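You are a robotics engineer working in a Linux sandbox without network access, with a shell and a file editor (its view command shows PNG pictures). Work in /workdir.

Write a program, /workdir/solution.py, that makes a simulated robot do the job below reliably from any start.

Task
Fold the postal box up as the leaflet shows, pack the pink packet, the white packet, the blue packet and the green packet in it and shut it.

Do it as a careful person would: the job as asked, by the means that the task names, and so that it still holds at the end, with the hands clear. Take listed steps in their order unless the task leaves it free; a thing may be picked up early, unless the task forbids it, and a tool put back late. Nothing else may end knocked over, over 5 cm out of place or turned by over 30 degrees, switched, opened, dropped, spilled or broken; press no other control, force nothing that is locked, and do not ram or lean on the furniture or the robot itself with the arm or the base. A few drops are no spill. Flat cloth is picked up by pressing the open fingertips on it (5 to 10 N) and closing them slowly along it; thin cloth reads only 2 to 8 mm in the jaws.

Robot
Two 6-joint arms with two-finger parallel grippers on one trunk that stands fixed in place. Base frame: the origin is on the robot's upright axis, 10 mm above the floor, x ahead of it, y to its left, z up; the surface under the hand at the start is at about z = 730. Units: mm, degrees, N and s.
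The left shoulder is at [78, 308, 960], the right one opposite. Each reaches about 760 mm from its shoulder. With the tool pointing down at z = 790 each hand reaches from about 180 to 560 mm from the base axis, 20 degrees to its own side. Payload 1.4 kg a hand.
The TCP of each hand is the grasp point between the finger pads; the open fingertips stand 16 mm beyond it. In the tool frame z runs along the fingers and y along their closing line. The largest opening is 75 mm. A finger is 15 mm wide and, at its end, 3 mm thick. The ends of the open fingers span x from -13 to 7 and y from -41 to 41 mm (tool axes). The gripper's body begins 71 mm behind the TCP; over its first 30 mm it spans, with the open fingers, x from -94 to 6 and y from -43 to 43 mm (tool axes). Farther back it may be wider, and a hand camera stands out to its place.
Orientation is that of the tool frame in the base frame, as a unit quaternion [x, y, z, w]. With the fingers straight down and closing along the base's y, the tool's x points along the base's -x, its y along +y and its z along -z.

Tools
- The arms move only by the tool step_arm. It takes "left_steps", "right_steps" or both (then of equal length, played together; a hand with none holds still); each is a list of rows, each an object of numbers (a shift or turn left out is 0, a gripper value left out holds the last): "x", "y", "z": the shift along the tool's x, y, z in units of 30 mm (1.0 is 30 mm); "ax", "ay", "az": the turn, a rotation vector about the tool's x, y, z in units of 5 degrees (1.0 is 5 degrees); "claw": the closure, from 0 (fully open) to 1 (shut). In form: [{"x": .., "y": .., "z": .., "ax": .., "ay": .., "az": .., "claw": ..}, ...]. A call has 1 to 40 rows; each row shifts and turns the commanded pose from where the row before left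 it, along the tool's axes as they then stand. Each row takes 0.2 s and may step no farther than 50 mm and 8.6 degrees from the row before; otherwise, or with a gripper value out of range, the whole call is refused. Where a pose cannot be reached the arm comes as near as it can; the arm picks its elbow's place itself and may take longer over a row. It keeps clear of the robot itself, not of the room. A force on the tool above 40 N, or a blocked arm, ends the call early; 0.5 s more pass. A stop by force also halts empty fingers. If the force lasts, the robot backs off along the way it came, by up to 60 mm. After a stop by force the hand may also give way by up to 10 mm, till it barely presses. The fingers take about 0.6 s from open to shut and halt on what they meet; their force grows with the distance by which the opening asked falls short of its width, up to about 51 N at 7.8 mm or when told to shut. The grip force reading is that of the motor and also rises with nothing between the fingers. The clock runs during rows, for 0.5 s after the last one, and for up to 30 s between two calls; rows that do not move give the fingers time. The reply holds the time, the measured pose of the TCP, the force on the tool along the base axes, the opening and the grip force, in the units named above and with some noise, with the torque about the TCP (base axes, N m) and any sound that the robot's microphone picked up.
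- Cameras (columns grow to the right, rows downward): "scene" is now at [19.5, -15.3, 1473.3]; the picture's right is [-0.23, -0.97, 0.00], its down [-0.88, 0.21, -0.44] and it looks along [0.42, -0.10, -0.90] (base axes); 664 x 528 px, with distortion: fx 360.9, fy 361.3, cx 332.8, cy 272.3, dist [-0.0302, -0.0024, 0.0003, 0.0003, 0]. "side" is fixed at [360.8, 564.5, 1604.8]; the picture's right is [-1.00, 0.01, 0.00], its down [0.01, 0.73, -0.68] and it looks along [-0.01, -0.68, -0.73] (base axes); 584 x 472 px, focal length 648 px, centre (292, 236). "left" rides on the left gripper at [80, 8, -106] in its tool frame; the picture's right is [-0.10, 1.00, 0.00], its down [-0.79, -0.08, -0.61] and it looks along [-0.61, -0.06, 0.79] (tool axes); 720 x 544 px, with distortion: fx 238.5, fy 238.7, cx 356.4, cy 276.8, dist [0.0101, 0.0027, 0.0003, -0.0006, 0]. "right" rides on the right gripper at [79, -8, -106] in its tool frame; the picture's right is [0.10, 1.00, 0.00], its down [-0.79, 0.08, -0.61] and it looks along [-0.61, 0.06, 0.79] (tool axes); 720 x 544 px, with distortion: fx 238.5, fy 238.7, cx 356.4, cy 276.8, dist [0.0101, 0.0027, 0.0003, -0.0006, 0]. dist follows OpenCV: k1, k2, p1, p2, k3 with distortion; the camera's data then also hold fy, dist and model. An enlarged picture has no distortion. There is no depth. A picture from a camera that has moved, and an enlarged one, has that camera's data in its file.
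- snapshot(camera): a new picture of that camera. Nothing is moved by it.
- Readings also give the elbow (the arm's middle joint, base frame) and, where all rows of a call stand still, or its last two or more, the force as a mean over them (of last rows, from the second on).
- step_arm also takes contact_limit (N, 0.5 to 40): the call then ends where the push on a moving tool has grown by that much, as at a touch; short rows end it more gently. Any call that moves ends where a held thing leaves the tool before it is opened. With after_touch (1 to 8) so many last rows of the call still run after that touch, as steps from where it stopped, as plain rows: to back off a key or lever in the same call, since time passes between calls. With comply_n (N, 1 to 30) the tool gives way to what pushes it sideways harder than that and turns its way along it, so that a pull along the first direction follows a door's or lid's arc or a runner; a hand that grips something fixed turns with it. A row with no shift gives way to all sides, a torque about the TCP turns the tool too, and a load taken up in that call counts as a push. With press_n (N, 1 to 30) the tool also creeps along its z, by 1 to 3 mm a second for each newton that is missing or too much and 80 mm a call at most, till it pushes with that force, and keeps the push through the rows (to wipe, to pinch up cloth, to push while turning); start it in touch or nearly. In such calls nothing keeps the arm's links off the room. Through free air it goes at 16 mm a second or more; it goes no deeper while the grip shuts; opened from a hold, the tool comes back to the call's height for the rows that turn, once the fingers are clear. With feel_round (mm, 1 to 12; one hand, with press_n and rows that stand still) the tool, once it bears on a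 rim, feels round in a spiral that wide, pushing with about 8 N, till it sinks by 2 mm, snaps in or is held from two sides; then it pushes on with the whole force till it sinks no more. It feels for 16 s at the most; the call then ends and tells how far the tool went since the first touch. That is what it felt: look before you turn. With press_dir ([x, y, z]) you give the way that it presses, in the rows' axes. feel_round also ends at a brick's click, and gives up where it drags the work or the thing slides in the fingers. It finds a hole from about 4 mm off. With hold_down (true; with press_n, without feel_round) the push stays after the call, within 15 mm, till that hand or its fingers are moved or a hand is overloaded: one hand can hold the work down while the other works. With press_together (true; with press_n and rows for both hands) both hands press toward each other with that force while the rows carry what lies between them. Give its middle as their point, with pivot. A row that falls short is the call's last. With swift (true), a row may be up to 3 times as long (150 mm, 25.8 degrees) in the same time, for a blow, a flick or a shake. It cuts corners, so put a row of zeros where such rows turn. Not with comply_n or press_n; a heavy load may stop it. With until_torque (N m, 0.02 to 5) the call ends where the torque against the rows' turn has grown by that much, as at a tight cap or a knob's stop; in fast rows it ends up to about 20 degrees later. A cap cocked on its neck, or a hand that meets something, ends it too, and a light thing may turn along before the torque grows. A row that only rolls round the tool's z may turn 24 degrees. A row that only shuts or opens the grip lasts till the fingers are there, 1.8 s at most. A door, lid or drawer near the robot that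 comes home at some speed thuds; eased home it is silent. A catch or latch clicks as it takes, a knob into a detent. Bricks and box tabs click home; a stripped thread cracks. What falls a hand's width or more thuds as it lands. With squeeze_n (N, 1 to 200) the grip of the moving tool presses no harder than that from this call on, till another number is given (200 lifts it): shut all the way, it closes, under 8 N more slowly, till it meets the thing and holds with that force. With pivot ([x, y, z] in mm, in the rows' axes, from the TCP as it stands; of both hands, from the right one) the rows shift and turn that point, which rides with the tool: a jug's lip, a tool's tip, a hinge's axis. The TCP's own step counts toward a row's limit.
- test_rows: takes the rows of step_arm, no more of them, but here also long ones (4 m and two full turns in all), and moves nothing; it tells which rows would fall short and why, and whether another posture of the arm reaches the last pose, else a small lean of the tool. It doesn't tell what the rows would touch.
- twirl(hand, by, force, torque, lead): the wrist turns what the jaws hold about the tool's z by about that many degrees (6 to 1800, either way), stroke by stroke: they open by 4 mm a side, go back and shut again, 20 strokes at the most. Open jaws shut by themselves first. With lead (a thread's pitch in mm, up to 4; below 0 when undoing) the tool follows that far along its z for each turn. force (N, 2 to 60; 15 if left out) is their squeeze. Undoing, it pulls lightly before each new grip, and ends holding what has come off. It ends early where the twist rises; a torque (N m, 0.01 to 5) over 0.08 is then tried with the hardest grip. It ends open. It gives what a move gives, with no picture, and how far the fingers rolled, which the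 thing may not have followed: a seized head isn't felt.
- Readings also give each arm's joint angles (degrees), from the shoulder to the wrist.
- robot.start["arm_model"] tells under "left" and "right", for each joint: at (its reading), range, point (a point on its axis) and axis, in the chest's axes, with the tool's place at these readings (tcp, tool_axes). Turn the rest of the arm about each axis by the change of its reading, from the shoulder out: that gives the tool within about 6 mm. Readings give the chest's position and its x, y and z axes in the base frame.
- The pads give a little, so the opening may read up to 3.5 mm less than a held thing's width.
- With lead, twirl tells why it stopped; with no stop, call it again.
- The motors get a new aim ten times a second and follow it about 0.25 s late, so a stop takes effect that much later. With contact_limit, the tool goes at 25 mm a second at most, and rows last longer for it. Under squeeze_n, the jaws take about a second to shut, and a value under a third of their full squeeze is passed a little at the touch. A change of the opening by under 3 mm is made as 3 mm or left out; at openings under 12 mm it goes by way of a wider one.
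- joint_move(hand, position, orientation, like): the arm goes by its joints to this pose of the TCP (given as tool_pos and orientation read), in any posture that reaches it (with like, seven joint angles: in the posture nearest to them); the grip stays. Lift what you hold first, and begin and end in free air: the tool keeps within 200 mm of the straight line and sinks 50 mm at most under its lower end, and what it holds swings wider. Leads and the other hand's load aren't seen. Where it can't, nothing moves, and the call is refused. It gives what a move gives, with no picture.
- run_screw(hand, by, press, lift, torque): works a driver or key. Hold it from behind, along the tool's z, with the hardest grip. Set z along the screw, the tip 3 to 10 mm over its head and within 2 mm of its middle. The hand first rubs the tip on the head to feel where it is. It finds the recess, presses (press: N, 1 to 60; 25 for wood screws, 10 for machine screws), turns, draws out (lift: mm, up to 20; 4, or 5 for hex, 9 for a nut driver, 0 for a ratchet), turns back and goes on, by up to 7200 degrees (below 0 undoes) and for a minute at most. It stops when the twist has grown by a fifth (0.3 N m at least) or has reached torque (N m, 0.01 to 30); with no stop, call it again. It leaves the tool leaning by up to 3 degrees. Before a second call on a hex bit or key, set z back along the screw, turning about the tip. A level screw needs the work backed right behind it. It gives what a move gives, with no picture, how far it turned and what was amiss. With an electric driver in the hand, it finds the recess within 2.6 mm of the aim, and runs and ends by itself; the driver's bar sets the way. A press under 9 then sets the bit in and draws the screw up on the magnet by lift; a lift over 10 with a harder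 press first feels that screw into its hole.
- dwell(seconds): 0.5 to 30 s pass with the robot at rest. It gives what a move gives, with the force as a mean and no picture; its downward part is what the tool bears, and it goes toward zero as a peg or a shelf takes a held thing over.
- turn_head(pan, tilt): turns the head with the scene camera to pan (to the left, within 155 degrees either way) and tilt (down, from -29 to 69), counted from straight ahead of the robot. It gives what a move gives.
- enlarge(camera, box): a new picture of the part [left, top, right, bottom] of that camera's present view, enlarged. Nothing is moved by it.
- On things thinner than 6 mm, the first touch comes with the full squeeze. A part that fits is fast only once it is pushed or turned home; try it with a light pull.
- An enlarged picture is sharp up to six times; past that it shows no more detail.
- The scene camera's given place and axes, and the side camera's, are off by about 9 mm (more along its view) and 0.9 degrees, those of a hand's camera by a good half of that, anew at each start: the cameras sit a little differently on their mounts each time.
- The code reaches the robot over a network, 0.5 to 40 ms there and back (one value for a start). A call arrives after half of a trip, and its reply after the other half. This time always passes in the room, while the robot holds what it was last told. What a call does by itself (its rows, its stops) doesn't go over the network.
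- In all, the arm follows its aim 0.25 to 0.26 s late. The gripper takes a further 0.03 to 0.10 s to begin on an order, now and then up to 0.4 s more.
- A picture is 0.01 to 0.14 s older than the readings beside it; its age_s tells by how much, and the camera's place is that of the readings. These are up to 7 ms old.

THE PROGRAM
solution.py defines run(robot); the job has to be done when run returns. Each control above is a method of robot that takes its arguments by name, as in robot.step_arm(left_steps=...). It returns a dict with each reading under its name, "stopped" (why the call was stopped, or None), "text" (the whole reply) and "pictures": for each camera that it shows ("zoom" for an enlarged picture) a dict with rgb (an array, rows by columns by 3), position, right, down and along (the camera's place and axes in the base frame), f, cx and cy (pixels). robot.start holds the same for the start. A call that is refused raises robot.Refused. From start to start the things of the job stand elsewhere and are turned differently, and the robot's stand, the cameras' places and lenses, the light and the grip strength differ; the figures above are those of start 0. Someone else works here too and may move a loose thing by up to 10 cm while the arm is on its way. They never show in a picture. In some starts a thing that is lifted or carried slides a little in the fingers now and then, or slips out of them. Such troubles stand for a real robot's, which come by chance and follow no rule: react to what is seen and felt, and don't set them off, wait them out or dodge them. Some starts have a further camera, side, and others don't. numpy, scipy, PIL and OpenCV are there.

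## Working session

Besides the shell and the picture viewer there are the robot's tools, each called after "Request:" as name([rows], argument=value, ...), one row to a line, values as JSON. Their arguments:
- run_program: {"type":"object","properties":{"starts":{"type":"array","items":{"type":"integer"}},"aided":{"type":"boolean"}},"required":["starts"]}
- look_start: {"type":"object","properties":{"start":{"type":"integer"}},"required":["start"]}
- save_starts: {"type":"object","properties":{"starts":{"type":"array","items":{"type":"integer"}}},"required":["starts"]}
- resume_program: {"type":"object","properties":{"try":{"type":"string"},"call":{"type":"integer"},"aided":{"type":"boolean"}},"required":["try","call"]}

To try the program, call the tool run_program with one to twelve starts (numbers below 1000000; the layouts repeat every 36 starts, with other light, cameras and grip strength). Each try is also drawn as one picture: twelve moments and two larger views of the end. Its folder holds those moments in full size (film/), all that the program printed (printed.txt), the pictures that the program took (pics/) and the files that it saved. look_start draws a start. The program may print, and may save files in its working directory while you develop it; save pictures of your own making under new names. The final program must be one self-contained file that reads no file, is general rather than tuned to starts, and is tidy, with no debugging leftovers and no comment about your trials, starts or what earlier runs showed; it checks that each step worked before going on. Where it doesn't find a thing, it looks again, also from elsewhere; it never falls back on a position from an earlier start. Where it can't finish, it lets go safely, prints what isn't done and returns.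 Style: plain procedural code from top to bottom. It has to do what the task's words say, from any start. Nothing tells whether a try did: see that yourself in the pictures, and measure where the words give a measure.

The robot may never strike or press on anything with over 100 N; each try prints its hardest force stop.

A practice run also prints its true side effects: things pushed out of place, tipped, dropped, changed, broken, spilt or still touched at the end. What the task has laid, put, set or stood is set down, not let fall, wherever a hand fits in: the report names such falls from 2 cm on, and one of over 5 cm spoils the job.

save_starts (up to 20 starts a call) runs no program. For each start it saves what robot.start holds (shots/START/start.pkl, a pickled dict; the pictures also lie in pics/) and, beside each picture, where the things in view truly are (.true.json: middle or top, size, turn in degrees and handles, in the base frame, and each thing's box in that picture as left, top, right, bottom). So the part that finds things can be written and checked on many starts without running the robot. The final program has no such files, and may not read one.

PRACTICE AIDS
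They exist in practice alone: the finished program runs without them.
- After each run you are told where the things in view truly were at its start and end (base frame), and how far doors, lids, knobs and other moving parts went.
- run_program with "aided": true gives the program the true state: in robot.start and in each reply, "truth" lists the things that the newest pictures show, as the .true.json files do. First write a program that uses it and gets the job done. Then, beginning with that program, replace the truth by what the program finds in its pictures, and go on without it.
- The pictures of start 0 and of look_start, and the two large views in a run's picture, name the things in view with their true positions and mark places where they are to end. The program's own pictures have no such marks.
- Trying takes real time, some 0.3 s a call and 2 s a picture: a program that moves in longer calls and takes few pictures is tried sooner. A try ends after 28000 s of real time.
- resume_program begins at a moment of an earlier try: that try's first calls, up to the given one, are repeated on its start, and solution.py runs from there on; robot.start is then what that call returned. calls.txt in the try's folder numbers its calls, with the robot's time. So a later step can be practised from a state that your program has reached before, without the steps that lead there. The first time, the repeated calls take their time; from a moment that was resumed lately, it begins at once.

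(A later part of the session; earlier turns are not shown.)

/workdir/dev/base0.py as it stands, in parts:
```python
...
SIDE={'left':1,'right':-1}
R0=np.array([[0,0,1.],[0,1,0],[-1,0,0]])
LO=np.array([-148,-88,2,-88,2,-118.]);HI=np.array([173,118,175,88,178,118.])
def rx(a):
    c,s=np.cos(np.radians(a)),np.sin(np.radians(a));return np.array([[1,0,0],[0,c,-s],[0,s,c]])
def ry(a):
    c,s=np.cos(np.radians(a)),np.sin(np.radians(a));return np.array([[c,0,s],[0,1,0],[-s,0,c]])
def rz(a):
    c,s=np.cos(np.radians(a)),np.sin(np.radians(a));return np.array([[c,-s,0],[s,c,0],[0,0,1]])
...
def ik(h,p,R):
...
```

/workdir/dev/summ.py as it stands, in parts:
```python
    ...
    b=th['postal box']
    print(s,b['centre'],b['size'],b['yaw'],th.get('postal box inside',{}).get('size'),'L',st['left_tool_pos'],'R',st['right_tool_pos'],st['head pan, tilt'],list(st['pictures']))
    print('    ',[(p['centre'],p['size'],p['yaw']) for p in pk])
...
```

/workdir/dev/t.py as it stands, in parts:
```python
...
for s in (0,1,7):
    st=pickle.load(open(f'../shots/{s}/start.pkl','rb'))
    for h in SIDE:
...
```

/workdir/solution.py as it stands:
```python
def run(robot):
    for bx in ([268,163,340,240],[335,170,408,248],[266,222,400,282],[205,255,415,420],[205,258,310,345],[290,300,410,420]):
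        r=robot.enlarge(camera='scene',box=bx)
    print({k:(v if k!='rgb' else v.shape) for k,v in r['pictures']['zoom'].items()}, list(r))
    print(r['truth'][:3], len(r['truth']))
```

View /workdir/dev/a.png

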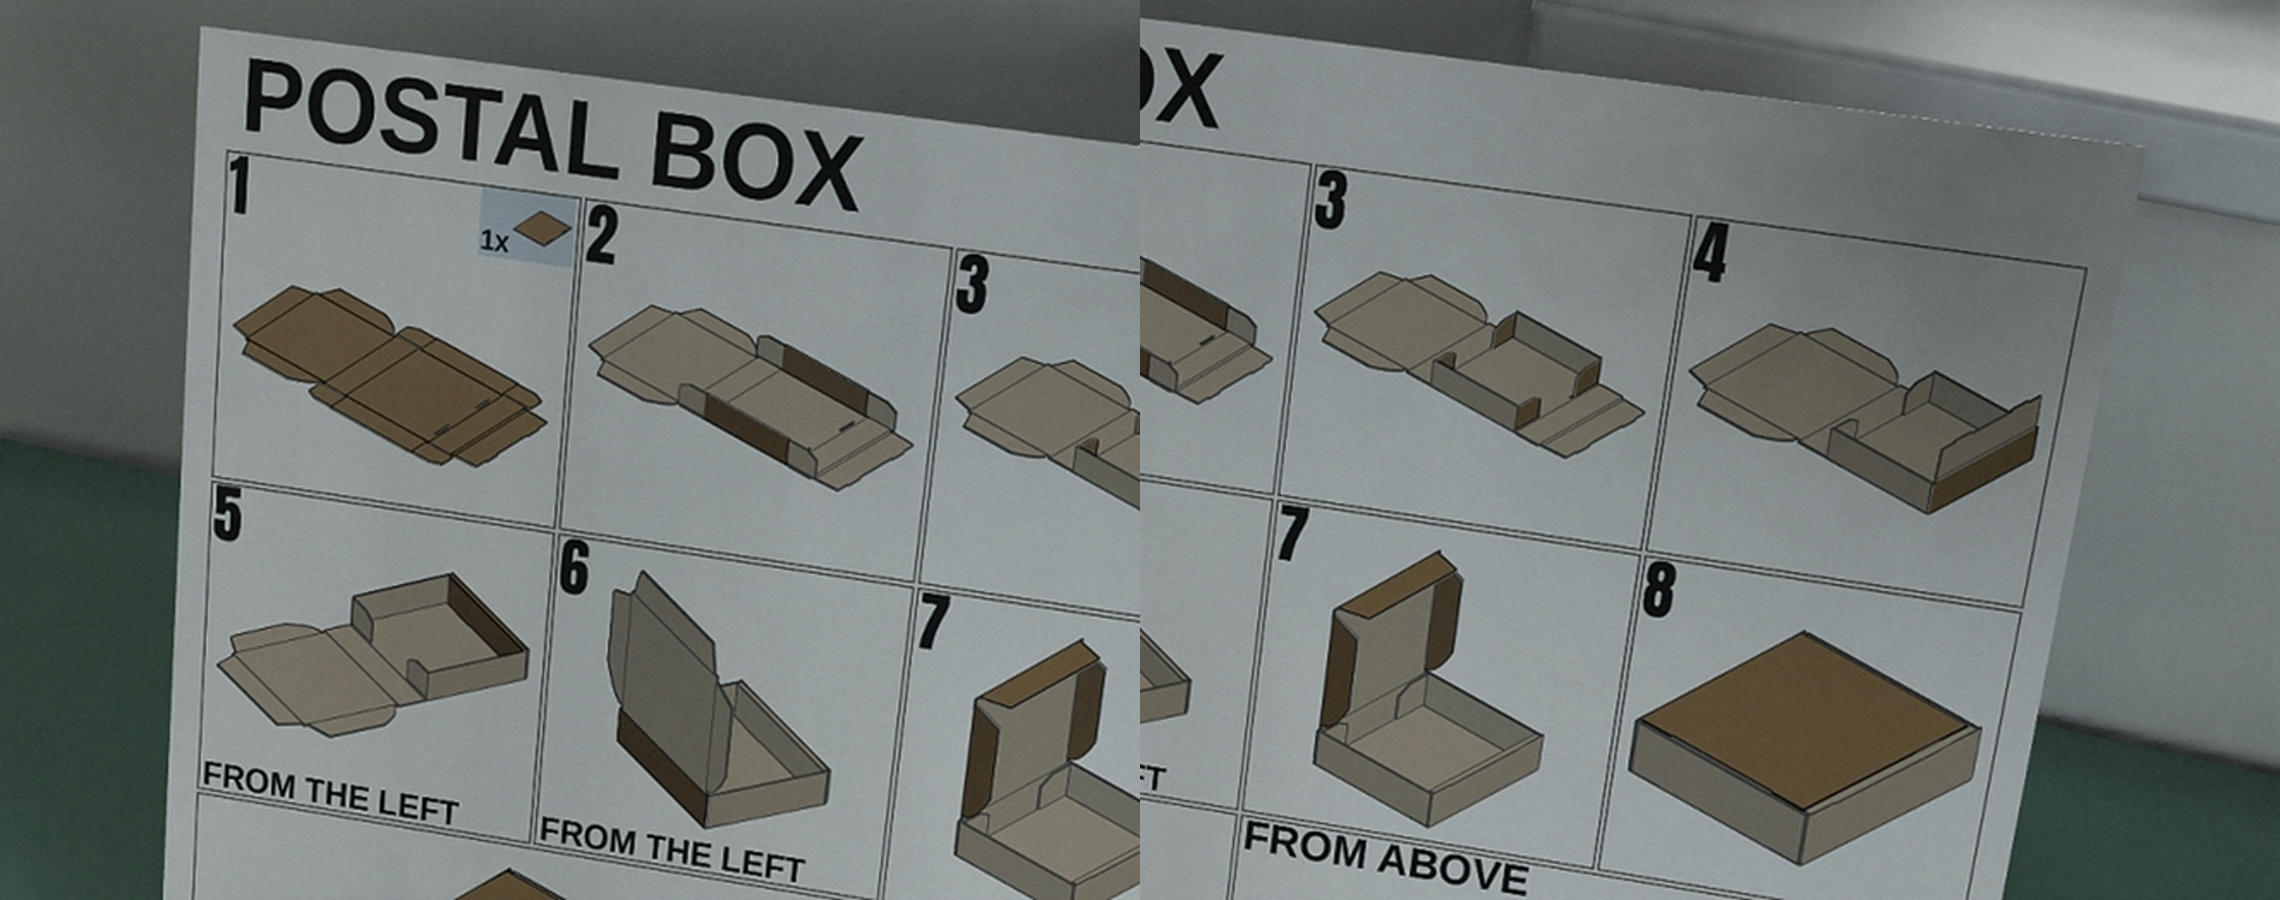

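View /workdir/dev/b.png

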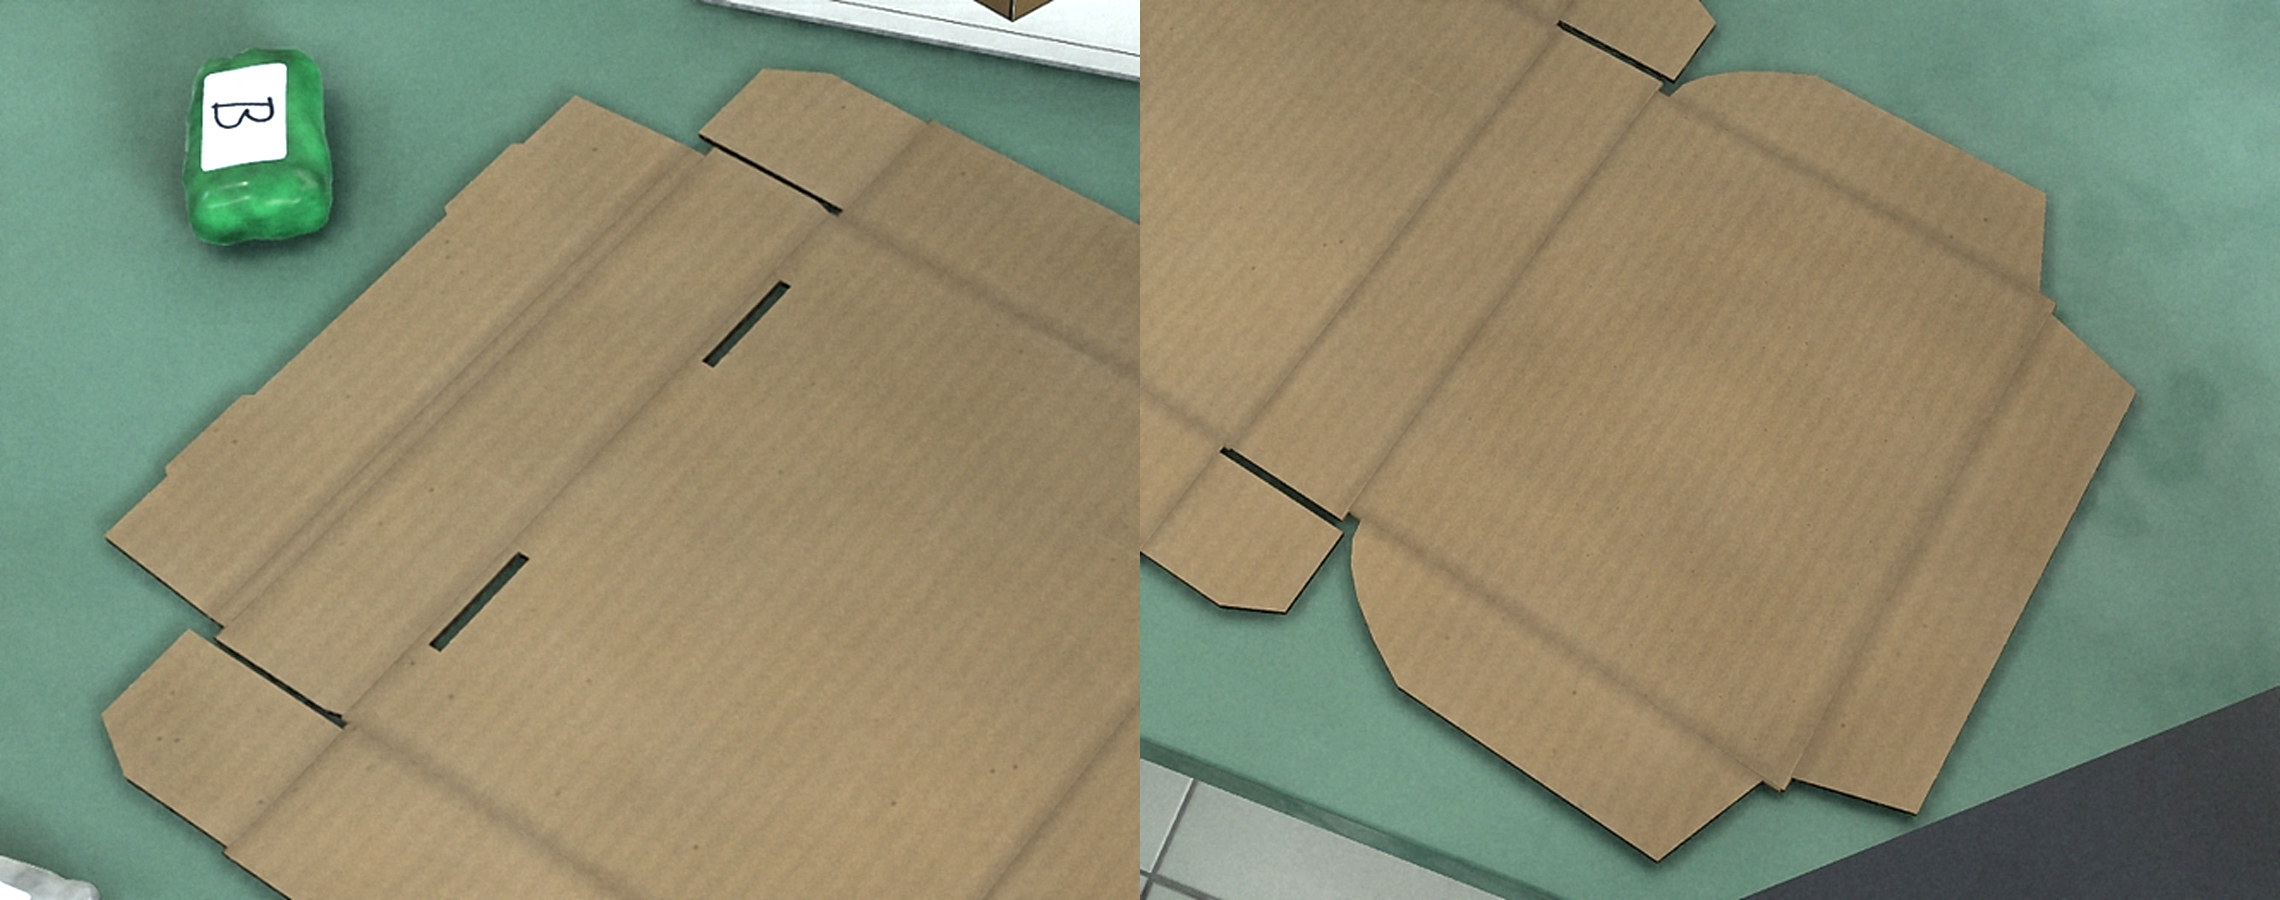

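View /workdir/dev/c.png

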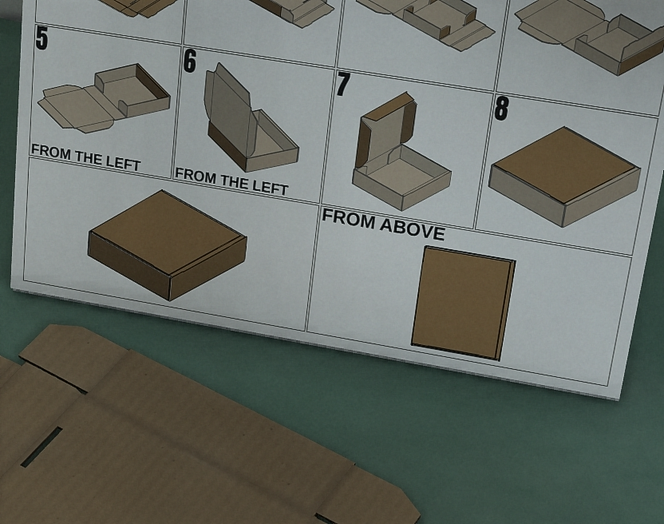

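```bash
cd /workdir && which gcc cc g++ clang; python3 -c "
import pkgutil
print([m.name for m in pkgutil.iter_modules() if 'site-packages' in str(m.module_finder)])"
cat > dev/hinges.py <<'E'
import json,glob,numpy as np,collections
np.set_printoptions(precision=2,suppress=True)
D=collections.defaultdict(list)
for s in range(36):
    th={}
    for f in glob.glob(f'shots/{s}/pics/*.true.json'):
        for t in json.load(open(f))['things']: th[t['name']]=t
    b=th['postal box'];c=np.array(b['centre'][:2]);a=np.radians(b['yaw']-90)
    # refine yaw using parts on the axes
    num=den=0
    R=np.array([[np.cos(a),np.sin(a)],[-np.sin(a),np.cos(a)]])
    for n,t in th.items():
        if 'pivot' in t:
            for k in('pivot','centre'):
                p=R@(np.array(t[k][:2])-c)
                if 'left' not in n and 'right' not in n: num+=p[0]*p[1];den+=p[0]**2
                elif 'side' in n: num-=p[0]*p[1];den+=p[1]**2
    a+=num/den
    R=np.array([[np.cos(a),np.sin(a)],[-np.sin(a),np.cos(a)]])
    for n,t in th.items():
        if 'pivot' in t: D[n].append(np.r_[R@(np.array(t['pivot'][:2])-c),t['pivot'][2]-b['foot_top_z'][0],R@(np.array(t['centre'][:2])-c),t['centre'][2]-b['foot_top_z'][0],b['foot_top_z'][1]-b['foot_top_z'][0]])
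for n in D: print(n,len(D[n]),np.mean(D[n],0))
E
python3 dev/hinges.py
cat > dev/rect.py <<'E'
import json,cv2,numpy as np
def proj(c,P):
    d=P-np.array(c['position']);z=d@np.array(c['along'])
    return c['cx']+c['f']*(d@np.array(c['right']))/z,c['cy']+c['f']*(d@np.array(c['down']))/z
a=np.radians(37.4);u=np.array([np.cos(a),np.sin(a),0]);v=np.array([-np.sin(a),np.cos(a),0])
S=3
U,V=np.meshgrid(np.arange(-390*S,230*S)/S,np.arange(190*S,-190*S,-1)/S)
P=np.array([524,-50,748])+U[...,None]*u+V[...,None]*v
c=json.load(open('runs/005_start20/pics/039_zoom.json'));im=cv2.imread('runs/005_start20/pics/039_zoom.png')
x,y=proj(c,P)
o=cv2.remap(im,x.astype('f4'),y.astype('f4'),cv2.INTER_CUBIC)
cv2.imwrite('dev/a.png',np.clip(o*1.8,0,255).astype('u1'))
E
python3 dev/rect.py
```

```text
['OpenGL', 'PIL', 'absl', 'etils', 'fsspec', 'glfw', 'importlib_resources', 'mujoco', 'numpy', 'scipy', 'typing_extensions', 'zipp']
postal box left side 28 [   0.03 -106.61    1.39   -0.   -130.86    1.39    3.  ]
postal box front wall 34 [ 91.59  -0.09   1.41 115.78  -0.02   1.41   3.  ]
postal box back wall 35 [ -91.58   -0.03    1.43 -115.84   -0.17    1.43    3.  ]
postal box wall top 27 [139.56  -0.03   1.44 143.24  -0.01   1.44   3.  ]
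postal box left front ear 11 [  88.36 -131.4     1.55  117.56 -130.62    1.55    3.  ]
postal box left back ear 29 [ -88.23 -131.26    1.41 -115.24 -130.46    1.41    3.  ]
postal box right side 36 [  0.01 106.38   1.42  -0.04 130.64   1.42   3.  ]
postal box inner wall 21 [146.39  -0.06   1.43 170.02  -0.01   1.43   3.  ]
postal box right front ear 30 [ 88.17 131.25   1.43 117.43 130.51   1.43   3.  ]
postal box right back ear 32 [ -88.2   131.35    1.38 -115.23  130.42    1.38    3.  ]
postal box right lid wing 15 [-226.35  102.01    1.4  -229.52  120.85    1.4     3.  ]
postal box lid 23 [-139.57   -0.06    1.35 -226.26    0.05    1.35    3.  ]
postal box left lid wing 11 [-226.45 -102.23    1.45 -229.41 -120.74    1.45    3.  ]
postal box lid flap 5 [-312.54   -0.11    1.2  -332.43    0.24    1.2     3.  ]which: no gcc in (/usr/local/sbin:/usr/local/bin:/usr/sbin:/usr/bin:/sbin:/bin)
which: no cc in (/usr/local/sbin:/usr/local/bin:/usr/sbin:/usr/bin:/sbin:/bin)
which: no g++ in (/usr/local/sbin:/usr/local/bin:/usr/sbin:/usr/bin:/sbin:/bin)
which: no clang in (/usr/local/sbin:/usr/local/bin:/usr/sbin:/usr/bin:/sbin:/bin)
```

View /workdir/dev/a.png

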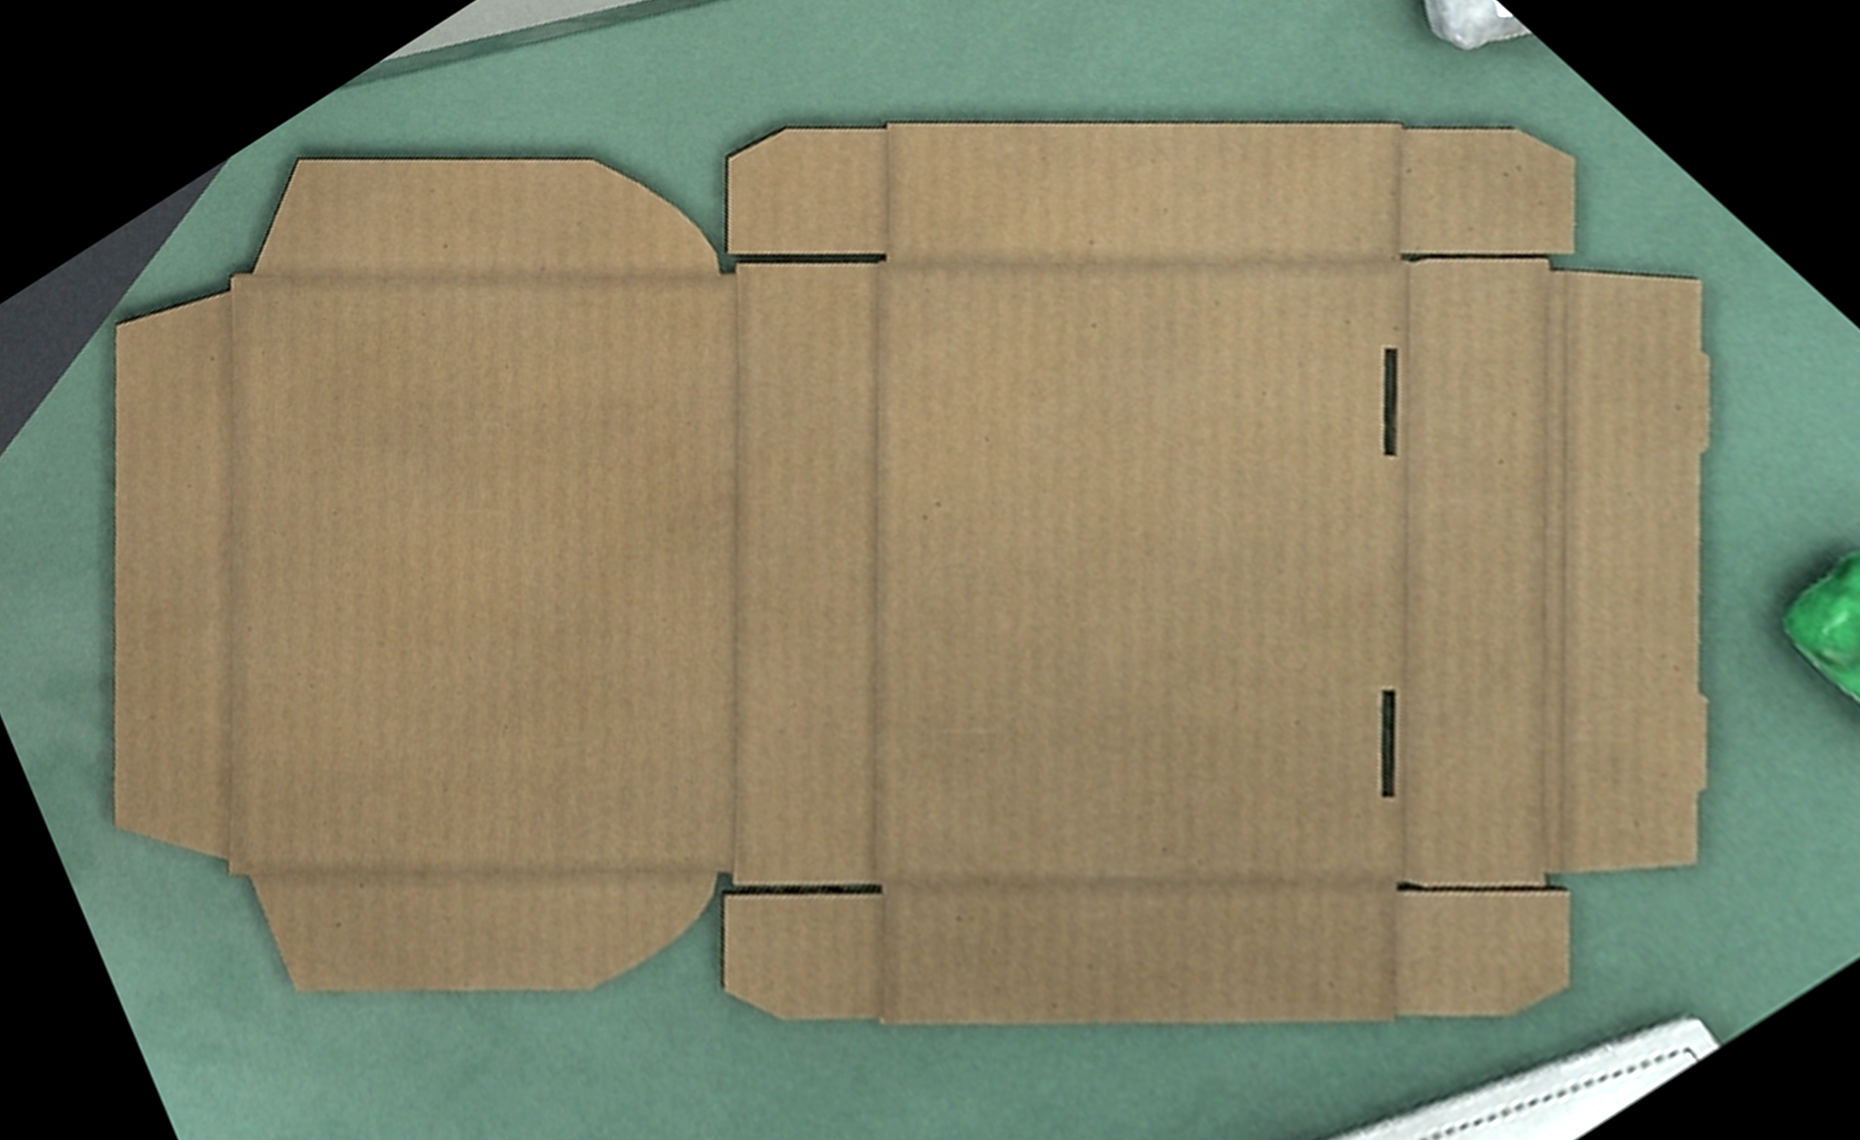

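```bash
cd /workdir && cat > dev/ortho.py <<'E'
import json,cv2,numpy as np,pickle,glob
def proj(c,P):
    d=P-np.array(c['position']);z=d@np.array(c['along'])
    z=np.where(z>1,z,1e-3)
    x=(d@np.array(c['right']))/z;y=(d@np.array(c['down']))/z
    if 'dist' in c:
        k1,k2,p1,p2,k3=c['dist'];r=np.minimum(x*x+y*y,4);g=1+k1*r+k2*r*r
        x,y=x*g,y*g
    return c['cx']+c['f']*x,c['cy']+c.get('fy',c['f'])*y
half=[(192,100),(140,104),(148,110),(148,155),(-143,155),(-143,104),(-188,143),(-290,143),(-312,100),(-352,86)]
out=np.array(half+[(a,-b) for a,b in half[::-1]])
ims=[]
S=3.
Y,X=np.meshgrid(np.arange(600,-700,-S),np.arange(950,-100,-S))
px=lambda p:np.stack([(600-p[...,1])/S,(950-p[...,0])/S],-1).astype('i4')
for s in range(36):
    st=pickle.load(open(f'shots/{s}/start.pkl','rb'))
    th=json.load(open(f'shots/{s}/pics/000_side.true.json'))['things']
    b=[t for t in th if t['name']=='postal box'][0]
    P=np.stack([X,Y,X*0+b['foot_top_z'][0]],-1)
    best=np.zeros(X.shape+(3,),'u1');sc=np.zeros(X.shape)-9
    for n in ('left','right','side','scene'):
        c=st['pictures'][n];x,y=proj(c,P)
        o=cv2.remap(c['rgb'][...,::-1].copy(),x.astype('f4'),y.astype('f4'),cv2.INTER_LINEAR)
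        f=o.astype('f4')+1
        sat=(f.max(-1)-f.min(-1))/f.max(-1)
        q=np.where(o.sum(-1)==0,-10,((sat>.2)&(f.max(-1)>50))*1.)
        m=q>=sc;best[m]=o[m];sc[m]=q[m]
    best=np.clip(best*1.5,0,255).astype('u1')
    a=np.radians(b['yaw']-90);R=np.array([[np.cos(a),np.sin(a)],[-np.sin(a),np.cos(a)]])
    cv2.polylines(best,[px(out@R+b['centre'][:2])],True,(0,255,255),1)
    cv2.rectangle(best,tuple(px(np.array([130,400]))),tuple(px(np.array([-70,-400]))),(255,255,255))
    for sy in(300,-300): cv2.circle(best,tuple(px(np.array([60,sy]))),int(500/S),(0,0,255))
    cv2.putText(best,str(s),(5,25),0,.8,(255,255,255),2)
    ims.append(best)
ims+= [ims[0]*0]*4
for k in range(2):
    cv2.imwrite(f'dev/m{k}.png',np.vstack([np.hstack(ims[k*20+i*5:k*20+i*5+5]) for i in range(4)]))
E
python3 dev/ortho.py
```

```text
(no output)
```

View /workdir/dev/m0.png

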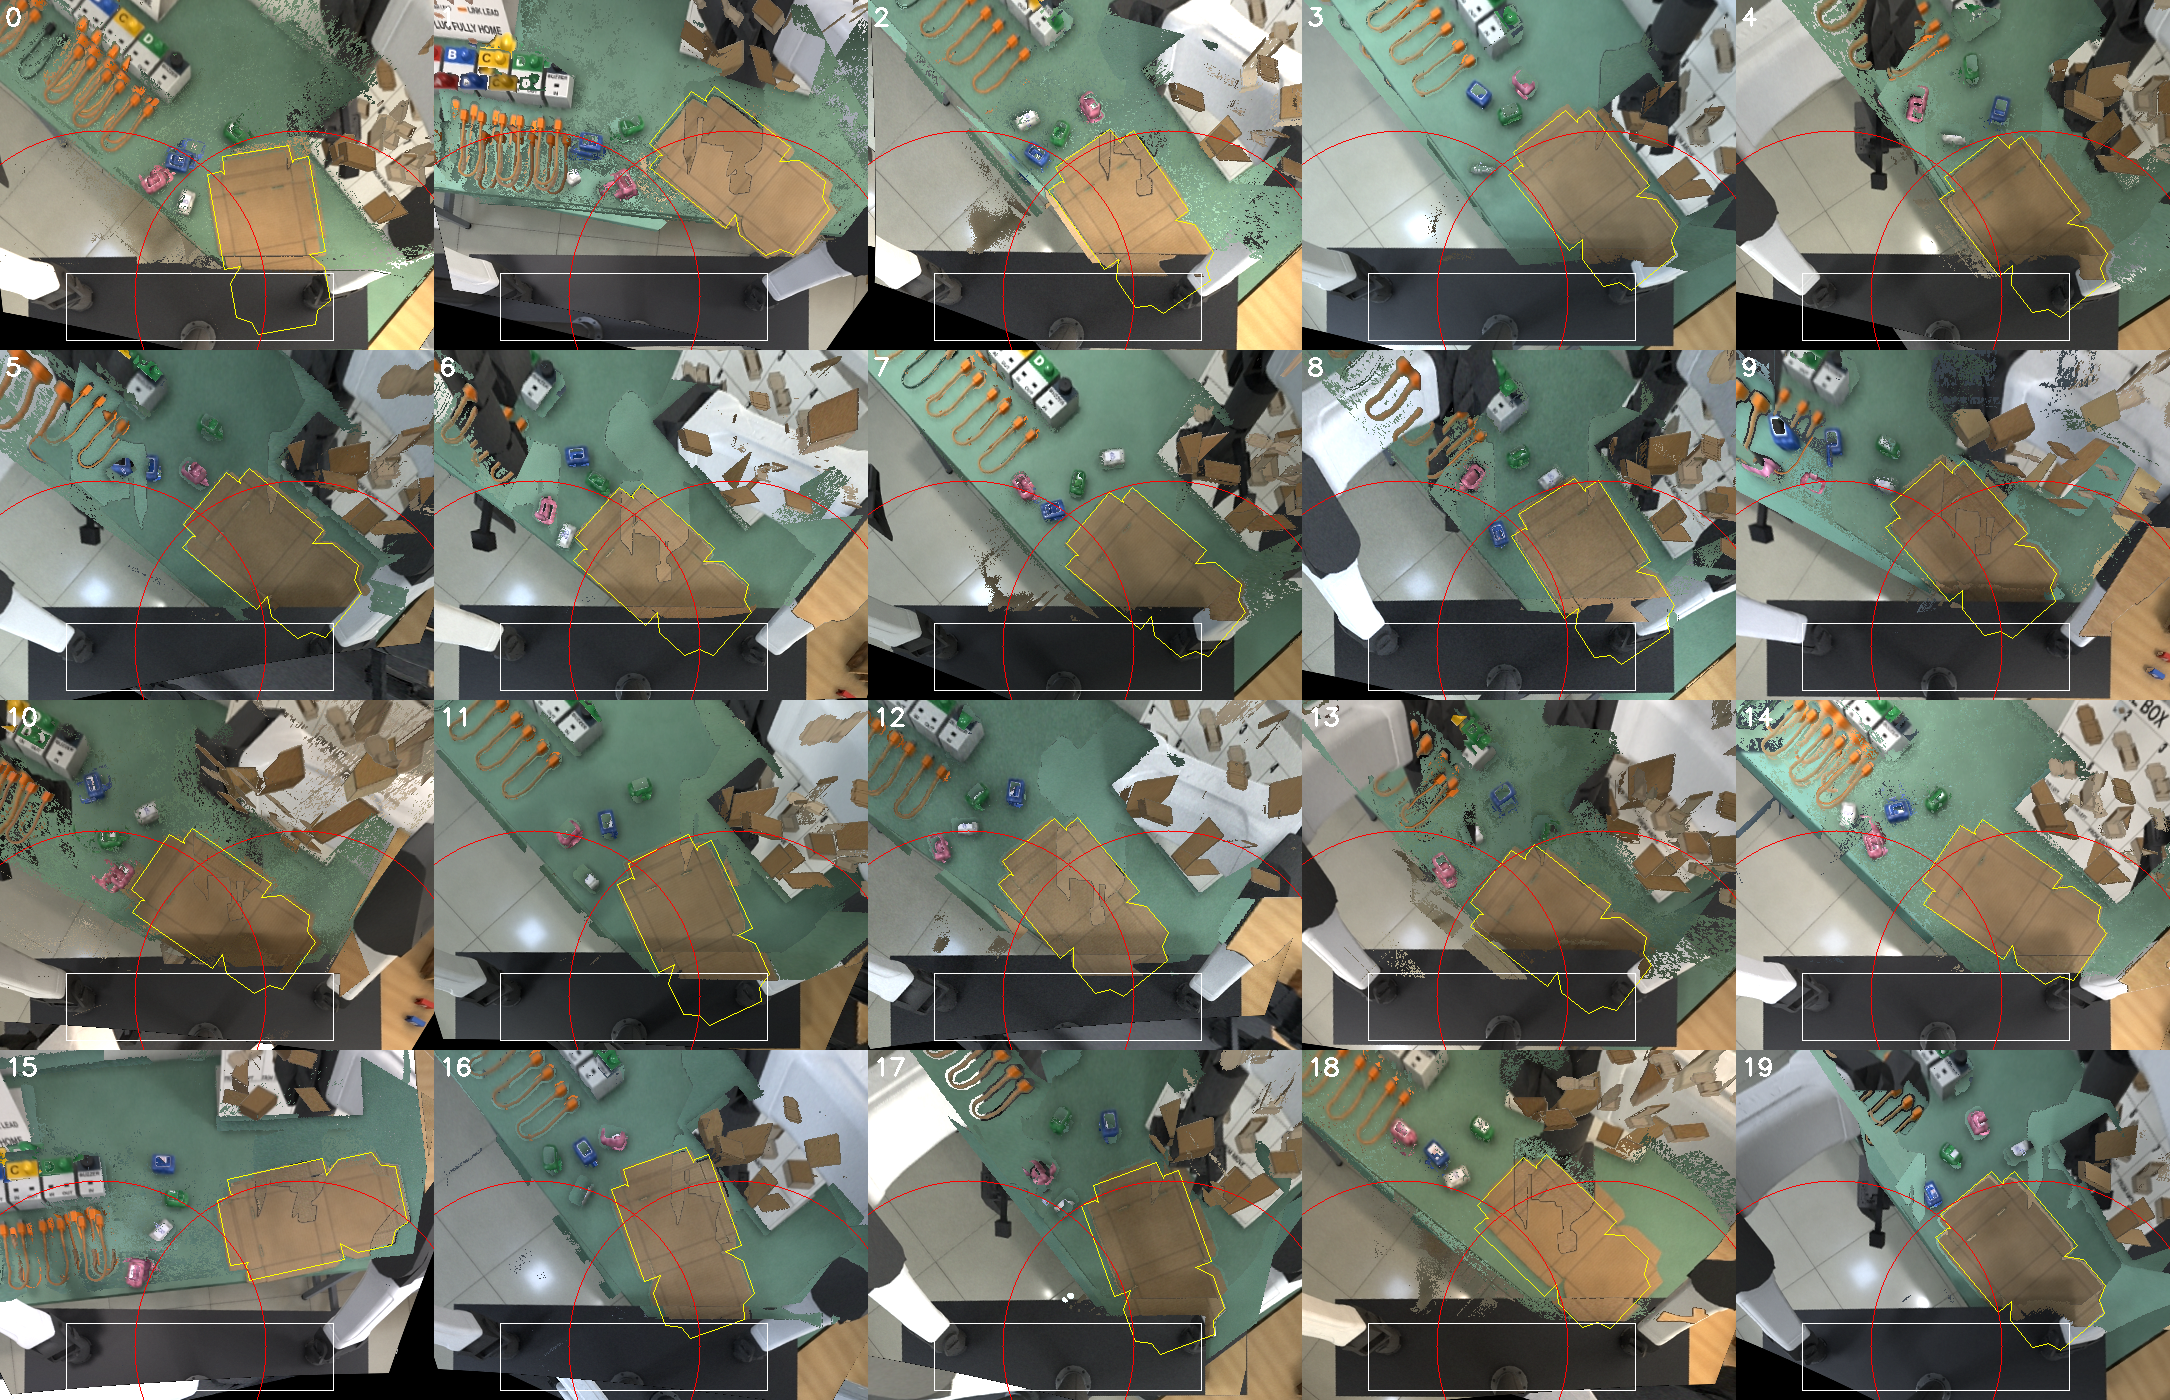

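View /workdir/dev/m1.png

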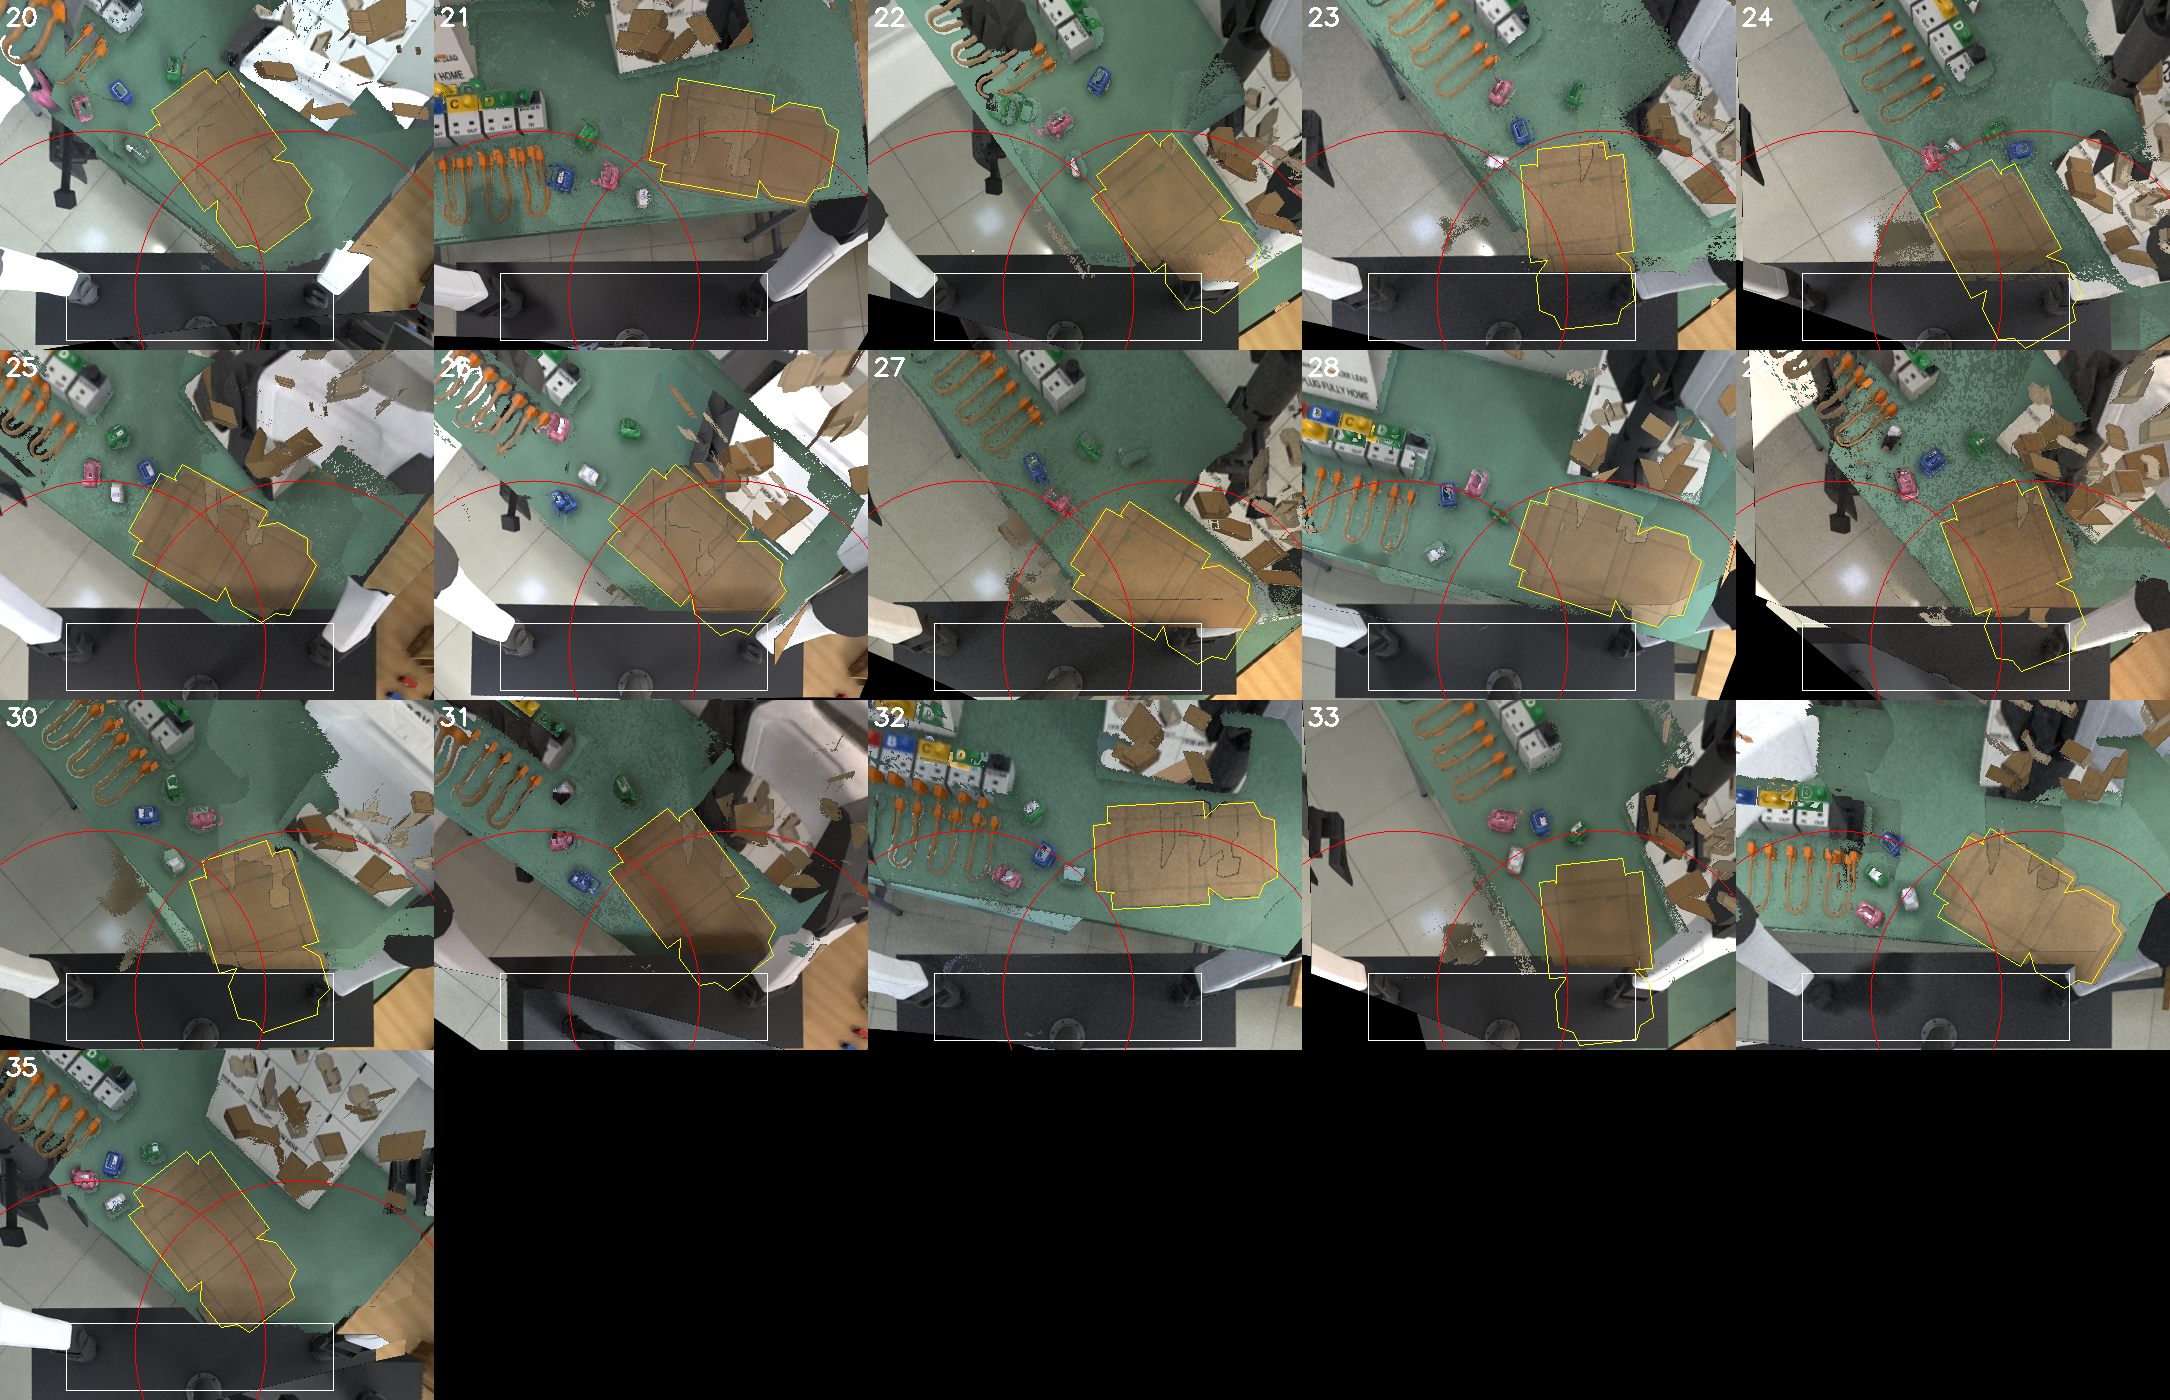

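```bash
cd /workdir && cat >> dev/base0.py <<'E'
import pickle
def pose(r,h): return np.array(r[h+'_tool_pos']),Rot.from_quat(r[h+'_orientation']).as_matrix()
def joints(r,h): return np.delete(r[h+'_joint angles'],2)
def row(a,b):
    d=a[1].T@(b[0]-a[0])/30; w=np.degrees(Rot.from_matrix(a[1].T@b[1]).as_rotvec())/5
    return dict(x=d[0],y=d[1],z=d[2],ax=w[0],ay=w[1],az=w[2])
def line(a,b,step=30,turn=7):
    rv=Rot.from_matrix(a[1].T@b[1]).as_rotvec()
    n=int(max(np.linalg.norm(b[0]-a[0])/step,np.degrees(np.linalg.norm(rv))/turn))+1
    return [(a[0]+(b[0]-a[0])*k/n,a[1]@Rot.from_rotvec(rv*k/n).as_matrix()) for k in range(1,n+1)]
DOWN=np.diag([-1.,1,-1])
class Log:
    def __init__(s,robot):
        s.r=robot;s.start=robot.start;s.Refused=robot.Refused;s.f=open('log.pkl','wb');pickle.dump(('start',{},robot.start),s.f)
    def __getattr__(s,n):
        def f(**k):
            r=getattr(s.r,n)(**k);pickle.dump((n,k,r),s.f);s.f.flush();return r
        return f
def readlog(p):
    out=[]
    with open(p+'/log.pkl','rb') as f:
        while True:
            try: out.append(pickle.load(f))
            except EOFError: return out
E
cat dev/base0.py > solution.py; cat >> solution.py <<'E'
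def run(robot):
    robot=Log(robot)
    r=robot.start
    cmd={h:pose(r,h) for h in SIDE}
    def go(h,p,R):
        t=(np.array(p,float),R)
        ps=[cmd[h]]+line(cmd[h],t)
        r=robot.step_arm(**{h+'_steps':[row(a,b) for a,b in zip(ps,ps[1:])]+[{}]})
        cmd[h]=t
        m=pose(r,h)
        print(h,r['time_s'],r['stopped'],t[0],m[0]-t[0],joints(r,h)-ik(h,*t),r[h+'_ft_force'],file=out)
        return r
    out=open('o.txt','w')
    park={'right':([280,-520,1020],rz(-40)@DOWN),'left':([280,520,1020],rz(40)@DOWN)}
    for h in SIDE: go(h,*park[h])
    robot.turn_head(pan=0,tilt=62)
    robot.snapshot(camera='scene')
    robot.enlarge(camera='scene',box=[200,180,500,420])
    b=[t for t in r['truth'] if t['name']=='postal box'][0];c=np.array(b['centre'])
    rng=np.random.default_rng(1)
    for h in SIDE:
        s=SIDE[h];n=0
        while n<22:
            az=np.degrees(np.arctan2(c[1]-300*s,c[0]-60))
            R=rz(az)@ry(rng.uniform(-40,25))@rx(rng.uniform(-30,30))@rz(rng.uniform(-100,100))@DOWN
            d=R@np.array([-.3,0,.95])
            if d[2]>-.6: continue
            p=c+[rng.uniform(-90,90),rng.uniform(-120,120),0]-d*rng.uniform(230,400)-R@[80,0,-106]
            q=ik(h,p,R)
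            if q is None or (q<LO+6).any() or (q>HI-6).any() or p[2]<c[2]+70 or p[0]<260: continue
            qs=[ik(h,*x) for x in line(cmd[h],(p,R))]
            if any(q is None or (q<LO).any() or (q>HI).any() for q in qs): continue
            go(h,p,R);n+=1
            robot.snapshot(camera=h)
            if n%2:
                pc=robot.snapshot(camera='scene')['pictures']['scene'] if n==1 else pc
                d=p-pc['position'];z=d@pc['along'];x,y=int(pc['cx']+pc['f']*(d@pc['right'])/z),int(pc['cy']+pc['f']*(d@pc['down'])/z)
                robot.enlarge(camera='scene',box=[x-130,y-104,x+130,y+104])
        for cl in (.5,1,0):
            robot.step_arm(**{h+'_steps':[{'claw':cl},{},{}]})
            robot.snapshot(camera=h)
        go(h,*park[h])
    h='right'
    for R in (rz(60)@R0,rz(60)@rx(90)@R0):
        go(h,[420,200,1000],R)
        for cl in (1,0):
            robot.step_arm(**{h+'_steps':[{'claw':cl},{},{}]})
            robot.enlarge(camera='scene',box=[130,110,450,370])
    robot.snapshot(camera='scene')
    robot.snapshot(camera='side')
E
```

```text
(no output)
```

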